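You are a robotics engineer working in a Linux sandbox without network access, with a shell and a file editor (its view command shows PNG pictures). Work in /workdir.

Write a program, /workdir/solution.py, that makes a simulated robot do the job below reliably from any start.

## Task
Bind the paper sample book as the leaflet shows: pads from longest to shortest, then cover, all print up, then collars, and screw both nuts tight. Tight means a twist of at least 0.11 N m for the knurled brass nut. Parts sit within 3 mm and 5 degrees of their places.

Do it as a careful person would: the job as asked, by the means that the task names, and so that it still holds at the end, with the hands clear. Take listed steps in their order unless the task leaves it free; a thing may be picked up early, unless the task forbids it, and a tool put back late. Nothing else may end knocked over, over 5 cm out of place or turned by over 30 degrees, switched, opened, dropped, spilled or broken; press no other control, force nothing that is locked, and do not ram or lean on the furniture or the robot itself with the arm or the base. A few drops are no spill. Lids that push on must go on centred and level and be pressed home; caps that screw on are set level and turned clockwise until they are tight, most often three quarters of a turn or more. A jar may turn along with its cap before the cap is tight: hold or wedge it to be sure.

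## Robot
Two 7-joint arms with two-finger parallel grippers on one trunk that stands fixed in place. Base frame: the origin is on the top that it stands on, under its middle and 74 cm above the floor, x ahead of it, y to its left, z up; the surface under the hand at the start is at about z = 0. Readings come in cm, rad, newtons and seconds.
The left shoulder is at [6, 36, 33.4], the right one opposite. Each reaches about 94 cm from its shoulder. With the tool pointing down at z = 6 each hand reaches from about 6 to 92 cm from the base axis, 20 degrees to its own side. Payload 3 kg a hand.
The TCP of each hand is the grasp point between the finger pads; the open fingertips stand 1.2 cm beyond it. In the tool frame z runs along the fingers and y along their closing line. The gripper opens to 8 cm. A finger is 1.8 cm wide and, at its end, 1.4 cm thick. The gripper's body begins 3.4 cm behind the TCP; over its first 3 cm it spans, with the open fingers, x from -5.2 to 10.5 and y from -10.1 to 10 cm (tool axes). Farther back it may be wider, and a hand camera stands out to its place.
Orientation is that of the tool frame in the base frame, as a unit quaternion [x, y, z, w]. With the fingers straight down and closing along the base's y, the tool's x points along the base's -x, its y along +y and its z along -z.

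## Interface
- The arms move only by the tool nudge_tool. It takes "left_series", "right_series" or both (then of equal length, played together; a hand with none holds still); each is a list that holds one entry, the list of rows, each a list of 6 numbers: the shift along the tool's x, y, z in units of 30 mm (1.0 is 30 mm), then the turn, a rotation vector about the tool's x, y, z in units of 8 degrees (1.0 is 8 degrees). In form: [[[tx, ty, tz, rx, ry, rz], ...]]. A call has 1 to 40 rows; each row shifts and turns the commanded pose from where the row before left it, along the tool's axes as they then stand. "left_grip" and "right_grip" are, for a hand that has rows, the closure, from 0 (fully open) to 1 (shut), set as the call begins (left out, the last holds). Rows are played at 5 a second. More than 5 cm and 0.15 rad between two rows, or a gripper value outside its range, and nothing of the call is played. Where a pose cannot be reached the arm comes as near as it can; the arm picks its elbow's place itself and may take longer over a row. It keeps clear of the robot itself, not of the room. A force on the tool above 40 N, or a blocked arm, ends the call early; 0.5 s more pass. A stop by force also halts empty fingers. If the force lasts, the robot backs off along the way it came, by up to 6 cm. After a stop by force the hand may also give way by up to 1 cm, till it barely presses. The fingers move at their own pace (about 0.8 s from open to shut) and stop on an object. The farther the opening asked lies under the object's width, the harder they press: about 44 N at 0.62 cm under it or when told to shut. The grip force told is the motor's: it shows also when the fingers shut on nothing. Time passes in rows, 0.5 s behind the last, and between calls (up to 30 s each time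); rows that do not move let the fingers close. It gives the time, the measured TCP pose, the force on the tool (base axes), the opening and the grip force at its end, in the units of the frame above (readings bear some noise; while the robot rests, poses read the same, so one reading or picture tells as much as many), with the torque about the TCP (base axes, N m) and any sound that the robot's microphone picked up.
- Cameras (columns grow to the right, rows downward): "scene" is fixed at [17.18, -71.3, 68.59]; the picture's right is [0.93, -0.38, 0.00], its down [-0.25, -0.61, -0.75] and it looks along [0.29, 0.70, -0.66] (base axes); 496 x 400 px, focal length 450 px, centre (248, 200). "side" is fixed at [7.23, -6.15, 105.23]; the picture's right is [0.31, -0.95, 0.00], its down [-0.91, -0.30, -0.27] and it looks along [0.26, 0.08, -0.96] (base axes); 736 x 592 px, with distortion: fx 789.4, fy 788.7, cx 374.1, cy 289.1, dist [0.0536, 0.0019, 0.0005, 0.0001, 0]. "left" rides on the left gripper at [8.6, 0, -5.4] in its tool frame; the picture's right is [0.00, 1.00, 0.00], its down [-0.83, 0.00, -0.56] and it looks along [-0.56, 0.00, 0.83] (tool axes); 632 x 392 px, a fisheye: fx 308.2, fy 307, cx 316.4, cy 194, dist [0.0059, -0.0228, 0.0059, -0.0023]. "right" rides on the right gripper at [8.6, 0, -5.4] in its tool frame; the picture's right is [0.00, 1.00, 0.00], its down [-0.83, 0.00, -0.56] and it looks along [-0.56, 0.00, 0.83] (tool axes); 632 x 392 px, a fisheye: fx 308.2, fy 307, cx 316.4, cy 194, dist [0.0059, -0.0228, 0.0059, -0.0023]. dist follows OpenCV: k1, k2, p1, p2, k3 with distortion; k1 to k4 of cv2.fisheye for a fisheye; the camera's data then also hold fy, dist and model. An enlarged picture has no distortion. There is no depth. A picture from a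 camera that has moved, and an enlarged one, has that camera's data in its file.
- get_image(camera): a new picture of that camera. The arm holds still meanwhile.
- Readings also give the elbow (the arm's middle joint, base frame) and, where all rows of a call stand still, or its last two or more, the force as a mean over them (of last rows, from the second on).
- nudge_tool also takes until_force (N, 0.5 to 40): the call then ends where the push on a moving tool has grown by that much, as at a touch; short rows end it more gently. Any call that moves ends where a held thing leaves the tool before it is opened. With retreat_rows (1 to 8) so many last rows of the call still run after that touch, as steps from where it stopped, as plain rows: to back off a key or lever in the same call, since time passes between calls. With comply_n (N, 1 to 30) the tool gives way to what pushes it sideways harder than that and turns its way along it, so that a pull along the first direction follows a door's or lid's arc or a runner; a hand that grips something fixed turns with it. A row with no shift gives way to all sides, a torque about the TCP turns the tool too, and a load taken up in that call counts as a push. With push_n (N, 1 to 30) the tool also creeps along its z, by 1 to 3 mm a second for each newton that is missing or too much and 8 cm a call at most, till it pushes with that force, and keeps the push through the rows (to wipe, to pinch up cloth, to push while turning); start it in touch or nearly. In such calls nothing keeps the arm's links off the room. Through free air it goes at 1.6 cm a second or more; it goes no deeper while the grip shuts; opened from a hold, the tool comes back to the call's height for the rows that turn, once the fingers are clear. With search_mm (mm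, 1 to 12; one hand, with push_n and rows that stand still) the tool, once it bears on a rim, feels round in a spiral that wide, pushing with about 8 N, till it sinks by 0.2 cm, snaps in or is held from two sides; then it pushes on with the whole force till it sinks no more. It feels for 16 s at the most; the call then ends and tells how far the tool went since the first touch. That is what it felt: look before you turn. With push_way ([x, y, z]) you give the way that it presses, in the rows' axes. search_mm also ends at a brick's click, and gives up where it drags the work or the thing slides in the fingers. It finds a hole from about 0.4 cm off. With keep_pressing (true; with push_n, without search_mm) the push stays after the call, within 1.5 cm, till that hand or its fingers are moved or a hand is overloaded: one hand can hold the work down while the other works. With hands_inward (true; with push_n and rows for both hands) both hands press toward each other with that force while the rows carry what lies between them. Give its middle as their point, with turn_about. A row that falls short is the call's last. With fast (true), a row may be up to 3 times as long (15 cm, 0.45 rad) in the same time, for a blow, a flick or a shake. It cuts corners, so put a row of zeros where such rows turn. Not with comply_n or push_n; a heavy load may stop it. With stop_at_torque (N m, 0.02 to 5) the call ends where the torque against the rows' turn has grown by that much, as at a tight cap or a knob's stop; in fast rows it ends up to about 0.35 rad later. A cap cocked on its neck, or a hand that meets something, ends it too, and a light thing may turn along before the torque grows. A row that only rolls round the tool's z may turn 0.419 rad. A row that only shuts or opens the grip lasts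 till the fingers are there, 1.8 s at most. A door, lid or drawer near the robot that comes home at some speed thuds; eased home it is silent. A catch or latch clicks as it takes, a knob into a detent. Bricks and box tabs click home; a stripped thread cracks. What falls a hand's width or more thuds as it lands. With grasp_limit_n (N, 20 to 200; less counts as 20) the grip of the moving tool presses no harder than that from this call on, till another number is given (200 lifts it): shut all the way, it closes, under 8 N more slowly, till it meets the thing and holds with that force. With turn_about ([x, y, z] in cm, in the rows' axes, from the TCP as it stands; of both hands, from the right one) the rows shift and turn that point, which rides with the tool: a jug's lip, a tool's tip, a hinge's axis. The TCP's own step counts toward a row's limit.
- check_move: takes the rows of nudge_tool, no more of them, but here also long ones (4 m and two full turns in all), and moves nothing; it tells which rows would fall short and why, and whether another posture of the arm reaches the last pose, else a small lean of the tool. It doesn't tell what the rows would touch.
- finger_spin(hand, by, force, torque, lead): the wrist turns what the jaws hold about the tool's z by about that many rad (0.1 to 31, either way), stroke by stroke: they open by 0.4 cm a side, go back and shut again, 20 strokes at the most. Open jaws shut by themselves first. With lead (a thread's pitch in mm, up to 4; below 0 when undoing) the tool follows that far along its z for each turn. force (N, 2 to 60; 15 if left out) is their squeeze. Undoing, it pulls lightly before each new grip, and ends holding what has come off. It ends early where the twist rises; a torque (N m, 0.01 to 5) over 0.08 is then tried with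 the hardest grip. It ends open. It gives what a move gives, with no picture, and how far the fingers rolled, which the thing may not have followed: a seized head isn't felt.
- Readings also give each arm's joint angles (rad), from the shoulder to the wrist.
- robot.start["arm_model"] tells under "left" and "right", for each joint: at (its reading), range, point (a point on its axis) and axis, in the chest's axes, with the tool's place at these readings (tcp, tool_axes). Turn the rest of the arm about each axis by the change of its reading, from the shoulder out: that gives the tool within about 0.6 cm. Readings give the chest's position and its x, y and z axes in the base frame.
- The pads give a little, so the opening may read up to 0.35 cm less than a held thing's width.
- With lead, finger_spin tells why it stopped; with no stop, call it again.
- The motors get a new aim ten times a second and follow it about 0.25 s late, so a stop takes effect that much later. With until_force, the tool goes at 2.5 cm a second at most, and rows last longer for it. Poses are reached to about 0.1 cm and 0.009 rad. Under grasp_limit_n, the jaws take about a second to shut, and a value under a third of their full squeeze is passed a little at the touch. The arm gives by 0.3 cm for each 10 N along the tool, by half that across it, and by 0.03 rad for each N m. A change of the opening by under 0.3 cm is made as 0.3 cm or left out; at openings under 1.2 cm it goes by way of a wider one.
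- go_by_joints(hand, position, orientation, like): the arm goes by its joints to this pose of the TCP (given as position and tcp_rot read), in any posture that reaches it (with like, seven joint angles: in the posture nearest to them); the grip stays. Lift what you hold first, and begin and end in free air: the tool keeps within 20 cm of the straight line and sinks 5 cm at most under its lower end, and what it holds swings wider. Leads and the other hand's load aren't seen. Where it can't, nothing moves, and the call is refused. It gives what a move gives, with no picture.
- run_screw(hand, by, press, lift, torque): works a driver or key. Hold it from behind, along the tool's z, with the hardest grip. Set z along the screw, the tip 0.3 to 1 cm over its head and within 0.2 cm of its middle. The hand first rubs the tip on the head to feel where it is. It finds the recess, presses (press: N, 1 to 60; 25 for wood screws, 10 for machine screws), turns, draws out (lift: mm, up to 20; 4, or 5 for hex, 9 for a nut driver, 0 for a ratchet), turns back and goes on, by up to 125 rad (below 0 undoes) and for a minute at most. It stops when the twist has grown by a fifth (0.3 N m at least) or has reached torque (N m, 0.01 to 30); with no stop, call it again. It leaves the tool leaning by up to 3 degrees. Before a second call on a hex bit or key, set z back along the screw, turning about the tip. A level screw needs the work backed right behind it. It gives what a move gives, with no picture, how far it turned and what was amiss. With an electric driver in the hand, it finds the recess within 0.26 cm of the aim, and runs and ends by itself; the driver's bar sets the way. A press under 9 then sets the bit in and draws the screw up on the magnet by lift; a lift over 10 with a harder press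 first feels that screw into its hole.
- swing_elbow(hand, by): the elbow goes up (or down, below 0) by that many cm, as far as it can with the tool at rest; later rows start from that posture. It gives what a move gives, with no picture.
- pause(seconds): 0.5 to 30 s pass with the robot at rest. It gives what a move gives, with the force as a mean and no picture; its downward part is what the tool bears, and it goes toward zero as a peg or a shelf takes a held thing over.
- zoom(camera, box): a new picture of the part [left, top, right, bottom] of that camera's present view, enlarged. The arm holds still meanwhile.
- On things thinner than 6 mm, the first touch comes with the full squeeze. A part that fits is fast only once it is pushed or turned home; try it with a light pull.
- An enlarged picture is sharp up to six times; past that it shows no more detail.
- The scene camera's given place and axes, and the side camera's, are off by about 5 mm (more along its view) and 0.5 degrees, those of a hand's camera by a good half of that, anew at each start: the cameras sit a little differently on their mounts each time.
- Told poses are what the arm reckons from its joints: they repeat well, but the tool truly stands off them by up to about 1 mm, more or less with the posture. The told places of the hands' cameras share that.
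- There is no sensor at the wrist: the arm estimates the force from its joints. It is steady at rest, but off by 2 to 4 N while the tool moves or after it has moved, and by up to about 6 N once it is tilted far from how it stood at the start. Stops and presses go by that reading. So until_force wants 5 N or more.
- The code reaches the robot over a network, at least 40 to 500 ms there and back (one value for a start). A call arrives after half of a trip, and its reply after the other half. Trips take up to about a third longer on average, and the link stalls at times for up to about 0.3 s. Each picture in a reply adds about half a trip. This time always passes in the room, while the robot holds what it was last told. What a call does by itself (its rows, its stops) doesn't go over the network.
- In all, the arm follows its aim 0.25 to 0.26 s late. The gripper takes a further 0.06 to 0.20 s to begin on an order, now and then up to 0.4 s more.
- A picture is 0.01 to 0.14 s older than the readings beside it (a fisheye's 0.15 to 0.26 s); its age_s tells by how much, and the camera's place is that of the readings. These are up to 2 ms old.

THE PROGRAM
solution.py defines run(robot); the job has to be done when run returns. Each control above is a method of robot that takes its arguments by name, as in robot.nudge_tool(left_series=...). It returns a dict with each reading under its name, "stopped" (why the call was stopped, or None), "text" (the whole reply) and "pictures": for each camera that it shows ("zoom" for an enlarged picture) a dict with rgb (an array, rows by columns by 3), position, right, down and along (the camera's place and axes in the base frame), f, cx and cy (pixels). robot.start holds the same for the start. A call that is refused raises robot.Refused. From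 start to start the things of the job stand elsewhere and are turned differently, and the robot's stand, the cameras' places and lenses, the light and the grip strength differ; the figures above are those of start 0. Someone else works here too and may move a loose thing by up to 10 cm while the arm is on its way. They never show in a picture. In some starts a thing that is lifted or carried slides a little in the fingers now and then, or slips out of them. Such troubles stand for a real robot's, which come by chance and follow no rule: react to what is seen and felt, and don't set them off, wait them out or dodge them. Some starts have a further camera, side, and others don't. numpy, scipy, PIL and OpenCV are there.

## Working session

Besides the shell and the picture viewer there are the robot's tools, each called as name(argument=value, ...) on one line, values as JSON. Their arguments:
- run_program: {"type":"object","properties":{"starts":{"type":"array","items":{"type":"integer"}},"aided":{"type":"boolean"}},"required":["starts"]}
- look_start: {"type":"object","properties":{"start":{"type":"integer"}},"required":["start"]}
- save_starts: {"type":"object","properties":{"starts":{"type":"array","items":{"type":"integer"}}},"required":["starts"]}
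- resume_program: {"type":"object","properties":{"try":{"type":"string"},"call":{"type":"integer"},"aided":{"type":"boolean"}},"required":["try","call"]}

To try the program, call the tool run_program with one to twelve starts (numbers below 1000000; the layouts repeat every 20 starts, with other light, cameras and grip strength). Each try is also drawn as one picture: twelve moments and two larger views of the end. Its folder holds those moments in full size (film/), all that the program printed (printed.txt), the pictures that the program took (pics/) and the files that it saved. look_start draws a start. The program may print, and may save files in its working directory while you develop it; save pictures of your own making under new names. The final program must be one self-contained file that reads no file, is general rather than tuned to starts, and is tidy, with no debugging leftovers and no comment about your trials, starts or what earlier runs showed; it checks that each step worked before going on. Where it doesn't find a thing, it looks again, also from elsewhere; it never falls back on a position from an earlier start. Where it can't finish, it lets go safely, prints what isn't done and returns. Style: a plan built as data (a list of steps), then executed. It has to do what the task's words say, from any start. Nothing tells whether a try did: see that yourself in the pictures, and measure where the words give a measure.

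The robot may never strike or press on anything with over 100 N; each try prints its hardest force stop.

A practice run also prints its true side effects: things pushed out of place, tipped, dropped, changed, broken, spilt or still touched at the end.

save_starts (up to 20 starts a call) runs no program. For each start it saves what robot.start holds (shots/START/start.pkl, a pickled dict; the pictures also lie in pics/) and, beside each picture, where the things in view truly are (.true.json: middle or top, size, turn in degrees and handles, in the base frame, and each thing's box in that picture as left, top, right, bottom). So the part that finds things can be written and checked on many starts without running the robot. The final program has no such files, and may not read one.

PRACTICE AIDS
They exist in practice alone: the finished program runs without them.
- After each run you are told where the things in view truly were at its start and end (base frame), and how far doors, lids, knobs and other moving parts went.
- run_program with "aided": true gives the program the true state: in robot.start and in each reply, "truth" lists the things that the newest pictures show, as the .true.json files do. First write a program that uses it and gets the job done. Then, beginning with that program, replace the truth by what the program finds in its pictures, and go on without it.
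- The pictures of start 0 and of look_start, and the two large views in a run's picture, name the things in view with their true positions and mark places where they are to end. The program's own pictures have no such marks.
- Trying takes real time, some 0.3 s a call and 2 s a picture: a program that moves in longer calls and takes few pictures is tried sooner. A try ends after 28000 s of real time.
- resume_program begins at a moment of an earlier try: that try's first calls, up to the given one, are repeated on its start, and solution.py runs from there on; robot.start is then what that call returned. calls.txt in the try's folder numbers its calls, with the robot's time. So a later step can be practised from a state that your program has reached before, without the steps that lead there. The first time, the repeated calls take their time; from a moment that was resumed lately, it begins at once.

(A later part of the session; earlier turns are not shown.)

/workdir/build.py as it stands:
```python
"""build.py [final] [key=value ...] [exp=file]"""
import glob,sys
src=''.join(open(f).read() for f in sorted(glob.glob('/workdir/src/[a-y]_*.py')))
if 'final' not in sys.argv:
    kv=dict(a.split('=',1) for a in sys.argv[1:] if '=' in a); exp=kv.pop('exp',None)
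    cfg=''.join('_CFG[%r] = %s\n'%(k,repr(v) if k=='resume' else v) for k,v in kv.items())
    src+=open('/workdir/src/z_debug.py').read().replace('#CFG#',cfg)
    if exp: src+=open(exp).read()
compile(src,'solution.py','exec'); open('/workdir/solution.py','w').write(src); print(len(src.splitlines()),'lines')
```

```bash
cd /workdir; cat src/e_hands.py; cat src/z_debug.py
```

```text
# ------------------------------------------------------------------------------------- hands

FINGER_REACH = 1.28
FINGER_HALF_WIDTH = 0.9
FULL_OPENING = 8.0


class Setback(Exception):
    """Something did not go as meant; the step begins again with a fresh look."""


def lofted(first, second, spacing):
    """Points on the faces of the solid between two sections, each given as (z, x from, x to, y from, y to)."""
    counts = (np.maximum(np.abs(np.diff(first[1:])), np.abs(np.diff(second[1:])))[::2] / spacing).astype(int) + 2
    levels = np.linspace(first, second, int(abs(second[0] - first[0]) / (2 * spacing)) + 2)
    return np.array([(x, y, z) for k, (z, x0, x1, y0, y1) in enumerate(levels)
                     for i, x in enumerate(np.linspace(x0, x1, counts[0]))
                     for j, y in enumerate(np.linspace(y0, y1, counts[1]))
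                     if k == 0 or i in (0, counts[0] - 1) or j in (0, counts[1] - 1)])


FINGER_PAD = lofted((FINGER_REACH, -0.9, 0.9, 0, 1.4), (-0.7, -0.9, 0.9, 0, 1.5), 0.4)
FINGER_LINK = lofted((-0.7, -0.9, 0.9, 0.3, 1.5), (-3.4, -1, 1, 1.5, 3.1), 0.8)
HAND_BODY = np.vstack([lofted((-2.7, -2.7, 2.7, -10.4, 10.4), (-8, -2.7, 2.7, -10.4, 10.4), 1.1),
                       lofted((-4.2, -5.6, -2, -2, 2), (-8.7, -5.6, -2, -2, 2), 1.2),
                       lofted((-4.8, 9.2, 10.4, -2.4, 2.4), (-6.1, 6.8, 11, -2.4, 2.4), 1.0),
                       lofted((-9, -5, 5, -5, 5), (-24, -6, 6, -6, 6), 3.5)])


def finger_parts(opening):
    return [(part + opening / 2 * Y) * [1, side, 1] for part in (FINGER_PAD, FINGER_LINK) for side in (1, -1)]


def finger_drop(pitch):
    """How far the fingers' lowest corner lies under the TCP."""
    return FINGER_REACH * np.cos(np.radians(pitch)) + FINGER_HALF_WIDTH * abs(np.sin(np.radians(pitch)))


def sameness(a, b):
    """1 for two tool poses that are alike; falls off as they have the fingers and the wrist in other places."""
    marks = np.array([(0, 2, 1), (0, -2, 1), (0, 0, -2)])
    return max(np.exp(-np.square(a @ marks - b @ (marks * (1, side, 1))).sum(axis=1).max() / 2) for side in (1, -1))


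class Link:
    """The robot, with its latest readings."""

    def __init__(self, robot):
        self.robot, self.reading = robot, robot.start

    def call(self, control, **arguments):
        try:
            reply = getattr(self.robot, control)(**arguments)
        except self.robot.Refused as refusal:
            raise Setback(f"{control} was refused: {refusal}") from refusal
        if "left_position" in reply:
            self.reading = reply
        return reply


class Hand:
    """One arm with its gripper and camera. `aim` follows the commanded pose, `hold` is the load's pose in the tool."""

    def __init__(self, link, side, shoulder, middle_yaw):
        self.link, self.side, self.shoulder, self.middle_yaw = link, side, np.array(shoulder), middle_yaw
        self.aim = self.pose
        self.lens = link.reading["pictures"][side]
        axes = np.column_stack([self.lens["right"], self.lens["down"], self.lens["along"]])
        self.mount = self.pose.inverse @ Pose(self.lens["position"], Rotation.from_matrix(axes).as_matrix())
        self.calibrated = False
        self.load = self.hold = self.posture = None

    def read(self, name):
        return self.link.reading[f"{self.side}_{name}"]

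    @property
    def pose(self):
        return Pose(self.read("position"), Rotation.from_quat(self.read("tcp_rot")).as_matrix())

    @property
    def opening(self):
        return self.read("opening")

    def yaw_of(self, pose):
        """The tool's yaw, counted the way round that the wrist can go."""
        return wrap(heading(pose.R[:, 1]) - 90, self.middle_yaw)

    def strain(self, pose):
        """Grows as the wrist comes so near the shoulder that the arm can hardly fold enough."""
        return max(0, 31 - np.linalg.norm((pose @ (-20 * Z))[:2] - self.shoulder)) / 3

    def path(self, waypoints, step, swing=7.0):
        poses = []
        for a, b in zip([self.aim, *waypoints], waypoints):
            spin = self.yaw_of(b) - self.yaw_of(a)
            lean = rotvec(turn(Z, -spin) @ b.R @ a.R.T)
            n = int(max(np.linalg.norm(b.p - a.p) / step, np.hypot(spin, np.degrees(np.linalg.norm(lean))) / swing)) + 1
            poses += [Pose(a.p + t * (b.p - a.p), turn(Z, t * spin) @ Rotation.from_rotvec(t * lean).as_matrix() @ a.R)
                      for t in np.arange(1, n + 1) / n]
        return poses

    def rows(self, poses):
        """Rows through the poses, and where they end; the rounding of each row is made up for in the next."""
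        rows, at = [], self.aim
        for pose in poses:
            step = at.inverse @ pose
            shift, spin = np.round(step.p, 2), np.round(rotvec(step.R), 3)
            rows.append([float(v) for v in (*shift / 3, *np.degrees(spin) / 8)])
            at = at @ Pose(shift, Rotation.from_rotvec(spin).as_matrix())
        return rows, at

    def reaches(self, *waypoints):
        rows, _ = self.rows(self.path(waypoints, 60, 50))
        return "fall short" not in self.link.call("check_move", **{f"{self.side}_series": [rows]})["text"]

    def play(self, poses, opening=None, **options):
        """Go through the poses. False if the tool, feeling its way as the options ask, did not get to their end."""
        if opening is not None:
            options[f"{self.side}_grip"] = float(1 - opening / FULL_OPENING)
        for first in range(0, len(poses), 40):
            rows, end = self.rows(poses[first:first + 40])
            stopped = self.link.call("nudge_tool", **{f"{self.side}_series": [rows]}, **options)["stopped"]
            astray = np.linalg.norm(self.pose.p - end.p) > 0.8 or np.linalg.norm(rotvec(self.pose.R @ end.R.T)) > 0.06
            self.aim = self.pose if stopped or astray else end
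            if self.load and (self.opening < 0.35 or "left the tool" in (stopped or "")):
                self.lose_load()
            if (stopped or astray) and "until_force" in options:
                return False
            if stopped or astray:
                raise Setback(f"the {self.side} hand did not get through: {stopped or 'it fell short'}")
        return True

    def lose_load(self):
        thing, self.load = self.load, None
        thing.pose = self.pose @ self.hold
        raise Setback(f"the {thing.name} slipped out of the fingers")

    def move(self, *waypoints, step=3.0, **options):
        return self.play(self.path(waypoints, step), **options)

    def feel(self, goal, step=0.12, force=6.5):
        """Go slowly toward the goal until something is in the way; gives how far short of it the tool is."""
        for _ in range(3):
            start = self.aim
            if self.move(goal, step=step, until_force=force):
                return 0.0
            if np.linalg.norm(self.aim.p - start.p) < 0.15:
                break
        return float(np.linalg.norm(self.aim.p - goal.p))

    def settle(self, goal, point=(0, 0, 0), tolerance=0.05):
        """Go to the goal and trim the aim until this point of the tool is where it should be."""
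        self.move(goal, goal, step=1.5)
        for gain in (0.7, 0.5, 0.4, 0.3, 0.3, 0.3):
            error = goal @ point - self.pose @ point
            if np.hypot(*error[:2]) < tolerance and abs(error[2]) < 0.12:
                break
            trimmed = self.aim.shifted(gain * error)
            self.move(trimmed, trimmed)

    def screw(self, way, opening, force=200):
        """Set the fingers, then go through (depth, angle) pairs along and about the tool's axis."""
        self.play([self.aim @ Pose(depth * Z, turn(Z, angle)) for depth, angle in way], opening, grasp_limit_n=force)

    def roll(self, degrees, opening, force=200):
        """Set the fingers, then turn about the tool's axis; clockwise from above if it points down."""
        self.screw([(0, angle) for angle in np.linspace(0, degrees, int(abs(degrees) / 21) + 2)], opening, force)

    def swing(self, axis, degrees, about):
        self.play([self.aim.turned(turn(axis, angle), about) for angle in np.linspace(0, degrees, 15)])

    def open(self, opening):
        self.load = None
        self.move(self.aim, opening=opening)

    def close(self, force):
        self.move(self.aim, opening=0.0, grasp_limit_n=force)

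    def rise(self, *heights):
        """Go up to the first of these heights that the arm can reach; aslant, if the robot's body is in the way."""
        poses = [self.aim.at_height(z) for z in heights if z > self.aim.p[2]]
        for pose in itertools.islice(filter(self.reaches, poses), 1):
            try:
                self.move(pose, step=0.8)
            except Setback:
                self.move(self.aim.shifted(0.6 * X + Z), pose.shifted(2 * X), step=0.8)

    def go_by_joints(self, goal, posture):
        self.link.call("go_by_joints", hand=self.side, position=goal.p.tolist(), like=list(posture),
                       orientation=Rotation.from_matrix(goal.R).as_quat().tolist())
        self.aim = self.pose

    def keep_posture(self, goal):
        """Go to the goal by the joints, if the arm has drifted from the posture that it had at the first call."""
        joints = np.array(self.read("joint angles"))
        if self.posture is None:
            self.posture = joints
        if np.abs(joints - self.posture).max() > 0.2 or np.linalg.norm(goal.p - self.aim.p) > 2:
            self.go_by_joints(goal, self.posture.tolist())

    def view_of(self, picture, pose, opening):
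        focal = np.array([picture["f"], picture.get("fy", picture["f"])])
        centre = np.array([picture["cx"], picture["cy"]]) - 0.5
        view = View(picture["rgb"], pose @ self.mount, focal, centre, picture.get("dist"))
        for part in finger_parts(opening):
            view.cover(pose @ part)
        return view

    def lens_at(self, pose, opening):
        """The camera's geometry with the tool at this pose, for planning."""
        return self.view_of(self.lens, pose, opening)

    def look(self, points=None):
        """The camera's whole picture, or an enlarged one of the part that holds the points."""
        if points is None:
            picture = self.link.call("get_image", camera=self.side)["pictures"][self.side]
        else:
            picture = self.link.call("zoom", camera=self.side, box=self.box_around(points))["pictures"]["zoom"]
        view = self.view_of(picture, self.pose, self.opening)
        view.free[view.rgb.max(axis=2) < 5] = 0
        return view

    def box_around(self, points):
        pixels = self.lens_at(self.pose, self.opening).project(points)
        size = np.array(self.lens["rgb"].shape[1::-1])
        middle = np.clip((pixels.min(axis=0) + pixels.max(axis=0)) / 2, 12, size - 12)
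        half = np.minimum(np.maximum(np.ptp(pixels, axis=0) / 2 + 8, 45), np.minimum(middle, size - middle))
        return [int(v) for v in (*middle - half, *middle + half)]




# ======================= development appendix =======================
import os, pickle, sys, time, traceback
_CFG = dict(probe=False, resume=None, stop=None, pics=True, skip=(), limit=7200)
#CFG#
_LOG = open('log.txt', 'w'); _T0 = time.time(); _S = dict(calls=0, pic=0, binder=None)
os.makedirs('dbg', exist_ok=True)
def _f(v, n=2): return '[' + ' '.join(('%.*f' % (n, x)) for x in np.ravel(v)) + ']'
def _log(*a): print(*a, file=_LOG, flush=True)
def _who(skip=2):
    f = sys._getframe(skip); names = []
    while f and len(names) < 3:
        n = f.f_code.co_name
        if not n.startswith(('_', '<')) and n not in ('call', 'drive', 'play', 'move', 'best_of', 'carry_out', 'run'): names.append(n)
        f = f.f_back
    return '<'.join(names)
_call0 = Link.call
def _call(self, control, **a):
    if time.time() - _S.get('t1', time.time()) > _CFG['limit']: raise _Stop
    try: r = _call0(self, control, **a)
    except Setback as e:
        _log('  REFUSED', control, str(e)[:300]); raise
    _S['calls'] += 1
    if control == 'check_move':
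        if 'fall short' in r['text']: _log('  chk-no', _who(), r['text'][22:110].replace('\n', ' '))
    elif control in ('zoom', 'get_image'):
        if 'truth' in r: _S['truth'] = r['truth']
    else:
        h = a.get('hand') or ('right' if 'right_series' in a else 'left')
        R = Rotation.from_quat(r[h + '_tcp_rot']).as_matrix()
        _log('  #%d %s %s t%.1f r%.0f %s y%.0f p%.0f o%.2f/%.0f F%s M%s' % (_S['calls'], h[0], _who(), r['clock'], time.time() - _S.setdefault('t1', time.time()), _f(r[h + '_position']), wrap(heading(R[:, 1]) - 90), np.degrees(np.arcsin(np.clip(R[2, 0], -1, 1))),
             r[h + '_opening'], r[h + '_gripper_force'], _f(r[h + '_force'], 0), _f(r[h + '_moment'])), ('STOP ' + r['stopped'][:90]) if r['stopped'] else '', r.get('sound') or '',
             ' | '.join(l for l in r['text'].splitlines() if not l.startswith(('left_', 'right_', 'chest', 'clock')))[:500] if control == 'finger_spin' or 'stop_at_torque' in a else '', _f(r[h + '_joint angles']) if 'travel' in _who() or control == 'go_by_joints' else '')
    return r
Link.call = _call
def _draw(view, shape, pose, text):
    im = view.rgb[..., ::-1].copy()
    for u in view.drawn(shape, pose)[1]: cv2.circle(im, (int(u[0] * 16), int(u[1] * 16)), 14, (255, 0, 255), -1, cv2.LINE_AA, 4)
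    im = cv2.resize(im, (round(im.shape[1] * 392 / im.shape[0]), 392), interpolation=cv2.INTER_AREA)
    cv2.putText(im, text, (3, 16), 0, 0.55, (0, 0, 0), 4); cv2.putText(im, text, (3, 16), 0, 0.55, (255, 255, 255), 1)
    return im
def _near(pose):
    T = [t for t in _S.get('truth') or [] if 'leaflet' not in t['name']]
    if not T: return ''
    t = min(T, key=lambda t: np.linalg.norm(pose.p - t['centre']))
    return 'vs %s %s y%.0f T%s' % (t['name'][:12], _f(pose.p - t['centre']), t['yaw'], t['tilt'])
def _report(tag, views, shape, m, dt, extra=None):
    _S['pic'] += 1
    _log('  fit%03d %s s%.2f %s y%.1f T%.1f %.1fs' % (_S['pic'], tag, m.score, _f(m.pose.p), m.pose.yaw, m.pose.tilt, dt), _near(m.pose) if not isinstance(shape, Group) else '')
    if _CFG['pics']:
        cv2.imwrite('dbg/%03d_%s.jpg' % (_S['pic'], tag.split('<')[0]), np.hstack([_draw(v, shape, m.pose, '%d %s %.2f' % (_S['pic'], tag[:30], m.score)) for v in views]))
        vs = [dict(rgb=cv2.imencode('.jpg', v.rgb, [1, 96])[1], free=cv2.imencode('.png', v.free)[1], p=v.camera.p, R=v.camera.R, focal=v.focal, centre=v.centre, dist=v.dist) for v in views]
        sd = ('slab', shape.half, shape.holes) if isinstance(shape, Slab) else ('nut' if shape is NUT else 'collar',) if isinstance(shape, Turned) else ('group', [(s.z, s.r, s is NUT, o) for s, o in shape.members])
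        pickle.dump(dict(views=vs, shape=sd, pose=(m.pose.p, m.pose.R), score=m.score, extra=extra, truth=_S.get('truth')), open('dbg/%03d.pkl' % _S['pic'], 'wb'))
_identify0 = identify
def identify(views, shape, poses, freedom, play, good, axes=np.eye(3), colour=None):
    t = time.time(); m = _identify0(views, shape, poses, freedom, play, good, axes, colour)
    _report(_who(), views, shape, m, time.time() - t, dict(poses=[(p.p, p.R) for p in poses], freedom=freedom, play=play, good=good, axes=axes)); return m
_match0 = match_sheet
def match_sheet(views, thing, guess, eye):
    t = time.time(); m = _match0(views, thing, guess, eye)
    _report('sheet<' + _who(), views, thing.shape, m, time.time() - t, dict(poses=[(guess.p, guess.R)]))
    _log('    holes %.2f print %s alone %.2f' % (holes_shown(views[0], thing, m.pose), shows_print(views[0], thing, m.pose), fit(views[:1], thing.shape, m.pose, LOOSE, 0.25).score)); return m
def _wrap(cls, name, after):
    f0 = getattr(cls, name)
    def _w(self, *a, **k):
        t = time.time(); r = f0(self, *a, **k); after(self, a, r, time.time() - t); return r
    setattr(cls, name, _w)
def _after_survey(b, a, r, dt):
    _S['pic'] += 1; im = b.overview.rgb[..., ::-1].copy(); im = cv2.resize(im, None, fx=2, fy=2)
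    for t in b.things:
        if t.pose:
            for u in b.overview.drawn(t.shape, t.pose)[1] * 2 + 0.5: cv2.circle(im, (int(u[0] * 16), int(u[1] * 16)), 12, (255, 0, 255), -1, cv2.LINE_AA, 4)
    cv2.imwrite('dbg/%03d_survey.jpg' % _S['pic'], im)
    _log('  survey%03d %.1fs' % (_S['pic'], dt), ' '.join('%s%s%.0f' % (t.name[0], _f(t.pose.p[:2], 1), t.pose.yaw) for t in b.supports + [b.leaflet]), 'book', _f(b.book.p), '%.1f' % b.book.yaw)
_wrap(Bench, 'survey', _after_survey)
_wrap(Bench, 'refit_boards', lambda b, a, r, dt: _log('  boards', [(_f(t.pose.p[:2]), round(t.pose.yaw, 1)) for t in (*b.pad_boards, b.cover_board)]))
_wrap(Bench, 'calibrate', lambda b, a, r, dt: _log('  calibrated', a[0].side, _f(a[0].mount.p), _f(b.book.p)))
_wrap(Bench, 'refine', lambda b, a, r, dt: _log('  refined', a[0].name, '%.2f' % r.score, _f(r.pose.p), 'y%.1f T%.1f' % (r.pose.yaw, r.pose.tilt)))
_wrap(Bench, 'sweep_for', lambda b, a, r, dt: _log('  swept %.0fs' % dt, [(p.name, _f(p.pose.p), round(p.pose.tilt)) if p.pose else None for p in a[0]]))
_share0 = share_out
def share_out(parts, sightings, taken):
    r = _share0(parts, sightings, taken); _log('  share', [(p.name, round(m.score, 2), _f(m.pose.p, 1)) for p, m in r.items()]); return r
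_wrap(Handler, 'choose_grasp', lambda b, a, r, dt: _log('  grasp %.1fs' % dt, a[0].side, a[1].name, r and ('cost %.2f' % r.cost, _f(r.hold.inverse.p), 'pitch %.0f' % np.degrees(np.arcsin((a[1].pose @ r.hold.inverse).R[2, 0])), _f(r.hold.R[:, 2]), round(r.opening, 2))))
_wrap(Handler, 'ways_out', lambda b, a, r, dt: _log('  ways_out %.1fs' % dt, [_f(s[:2], 1) for s in r[:5]]))
_wrap(Handler, 'check_load', lambda b, a, r, dt: _log('  hold', _f(a[0].hold.p), 'mouth', _f(b.book.inverse @ a[0].pose @ a[0].hold @ a[0].load.mouth)))
_wrap(Binder, 'try_twist', lambda b, a, r, dt: _log('  TWIST %.2f' % r))
_wrap(Binder, 'gap_under_nut', lambda b, a, r, dt: _log('  GAP', a[0], '%.2f' % r, [(_f(t['centre']), t['yaw']) for t in _S.get('truth') or [] if 'nut' in t['name'] or 'back' in t['name']]))
def _knurl(b, a, r, dt):
    i = a[0]; T = [t for t in _S.get('truth') or [] if 'nut' in t['name'] and np.linalg.norm((b.book @ b.nuts[i].seat.p - t['centre'])[:2]) < 1.5]
    _log('  KNURL', i, '%.2f' % r, [(t['yaw'], t['centre']) for t in T], [t['yaw'] for t in _S.get('truth') or [] if 'back' in t['name']])
_wrap(Binder, 'knurl_angle', _knurl)
def _plain(o):
    if isinstance(o, Pose): return ('P', o.p, o.R)
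    return o
def _unplain(o): return Pose(o[1], o[2]) if isinstance(o, tuple) and o and isinstance(o[0], str) and o[0] == 'P' else o
def _save(b, i):
    st = dict(index=i, calls=_S['calls'], book=_plain(b.book), things=[(_plain(t.pose), _plain(t.seat), t.bound) for t in b.things],
              hands=[{k: _plain(getattr(h, k)) for k in ('aim', 'lens', 'mount', 'calibrated', 'posture')} for h in (b.left, b.right)])
    pickle.dump(st, open('state%02d.pkl' % i, 'wb'))
_carry0 = Binder.carry_out
class _Stop(Exception): pass
def _carry(self, step):
    i = PLAN.index(step); _S['binder'] = self
    if _S.get('state'):
        st = _S['state']
        if i < st['index']: return True
        _S['state'] = None; _S['calls'] = st['calls']; self.book = _unplain(st['book'])
        for t, (p, s, bd) in zip(self.things, st['things']): t.pose, t.seat, t.bound = _unplain(p), _unplain(s), bd
        for h, d in zip((self.left, self.right), st['hands']):
            for k, v in d.items(): setattr(h, k, _unplain(v))
        if '_experiment' in globals():
            if not _experiment(self): raise _Stop
    if i in _CFG['skip']: return True
    if _CFG['stop'] is not None and _CFG['stop'] <= i < len(PLAN) - 1: return True
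    _save(self, i); _log('== STEP %d %s calls %d clock %.0f real %.0f' % (i, step.title, _S['calls'], self.left.link.reading['clock'], time.time() - _T0))
    def action(b, *a):
        try: step.action(b, *a)
        except (ValueError, cv2.error): _log('!! SETBACK CRASH', traceback.format_exc()); raise
    return _carry0(self, step._replace(action=action))
Binder.carry_out = _carry
_sb0 = Setback.__init__
def _sb(self, *a): _sb0(self, *a); _log('!! SETBACK', *a)
Setback.__init__ = _sb
_run0 = run
def run(robot):
    if _CFG['resume']:
        _S['state'] = pickle.load(open('/workdir/runs/' + _CFG['resume'], 'rb'))
        robot.start['pictures'] = {s: h['lens'] for s, h in zip(('left', 'right'), _S['state']['hands'])}
    try: _run0(robot)
    except _Stop: pass
    except Exception:
        _log(traceback.format_exc()); raise
    import resource; _log('== END real %.0f rss %d MB' % (time.time() - _S.get('t1', _T0), resource.getrusage(0).ru_maxrss / 1024))
```

```bash
cd /workdir; python3 build.py resume=052_start211/state16.pkl pics=False limit=2400
```

```text
2154 lines
```

resume_program(try="052_start211", call=771, aided=true)

```text
start 211: the program ran to its end; ended at 1566 s after 210 calls; force stops 4, the hardest at 42 N; side effects: book back is still touched; pad purple is still touched; pad blue is still touched; book front is still touched; book nut is still touched; picture: runs/055_start211/film.png
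truly, at the start (base frame, cm): back board with posts middle [29.5, -3.0, 3.9], turned -90.0 degrees; purple paper pad middle [32.2, 25.5, 1.9], turned -90.0 degrees; blue paper pad middle [40.8, -31.5, 1.9], turned -90.0 degrees; green paper pad middle [23.6, -31.5, 1.9], turned -90.0 degrees; yellow paper pad middle [49.4, 25.5, 1.9], turned -90.0 degrees; orange paper pad middle [49.4, -31.5, 1.9], turned -90.0 degrees; red paper pad middle [23.6, 25.5, 1.9], turned -90.0 degrees; pink paper pad middle [40.8, 25.5, 1.9], turned -90.0 degrees; white paper pad middle [32.2, -31.5, 1.9], turned -90.0 degrees; front cover middle [44.0, 5.5, 1.8], turned -90.0 degrees; steel collar middle [49.9, -16.9, 0.4], turned 30.0 degrees; steel collar middle [45.4, -8.5, 1.2], turned -55.0 degrees; knurled brass nut middle [49.6, 6.4, 0.7], turned -151.0 degrees; knurled brass nut middle [39.3, -6.1, 0.7], turned -85.0 degrees; sample book leaflet middle [62.6, -3.0, 13.3], turned -90.0 degrees; left pad board middle [36.5, 25.5, 0.8], turned -90.0 degrees
truly, at the end (base frame, cm): back board with posts middle [29.6, -2.6, 3.9], turned -96.0 degrees; purple paper pad middle [29.6, -2.4, 1.0], turned -96.0 degrees; blue paper pad middle [29.7, -1.7, 1.6], turned -96.0 degrees; green paper pad middle [29.8, -1.1, 2.2], turned -96.0 degrees; yellow paper pad middle [29.8, -0.4, 2.8], turned -96.0 degrees; orange paper pad middle [30.0, 0.3, 3.4], turned -96.0 degrees; red paper pad middle [30.1, 1.0, 4.0], turned -96.0 degrees; pink paper pad middle [30.1, 1.7, 4.6], turned -96.0 degrees; white paper pad middle [30.1, 2.4, 5.2], turned -97.0 degrees; front cover middle [30.2, 3.1, 5.6], turned -97.0 degrees; steel collar middle [32.4, 5.9, 6.1], turned -24.0 degrees; knurled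 brass nut middle [28.8, 6.3, 7.3], turned 53.0 degrees; knurled brass nut middle [32.4, 5.9, 7.2], turned 60.0 degrees; green work mat middle [29.5, -3.0, 0.2], turned -90.0 degrees; cover board middle [44.0, -3.0, 0.8], turned -90.0 degrees; left pad board middle [36.5, 25.5, 0.8], turned -90.0 degrees
The first nut turns no further and stood a twist of 0.16 N m.
tighten the second nut: the left hand did not get through: stopped in row 13 (left hand): the force on the tool passed its limit at 40 N (the readings are from after the stop); the commanded pose is now the measured one
tighten the second nut: the left hand did not get through: stopped in row 13 (left hand): the force on the tool passed its limit at 40 N (the readings are from after the stop); the commanded pose is now the measured one
tighten the second nut: the left hand did not get through: stopped in row 13 (left hand): the force on the tool passed its limit at 42 N (the readings are from after the stop); the commanded pose is now the measured one
tighten the second nut: the left hand did not get through: stopped in row 14 (left hand): the force on the tool passed its limit at 42 N (the readings are from after the stop); the commanded pose is now the measured one
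```

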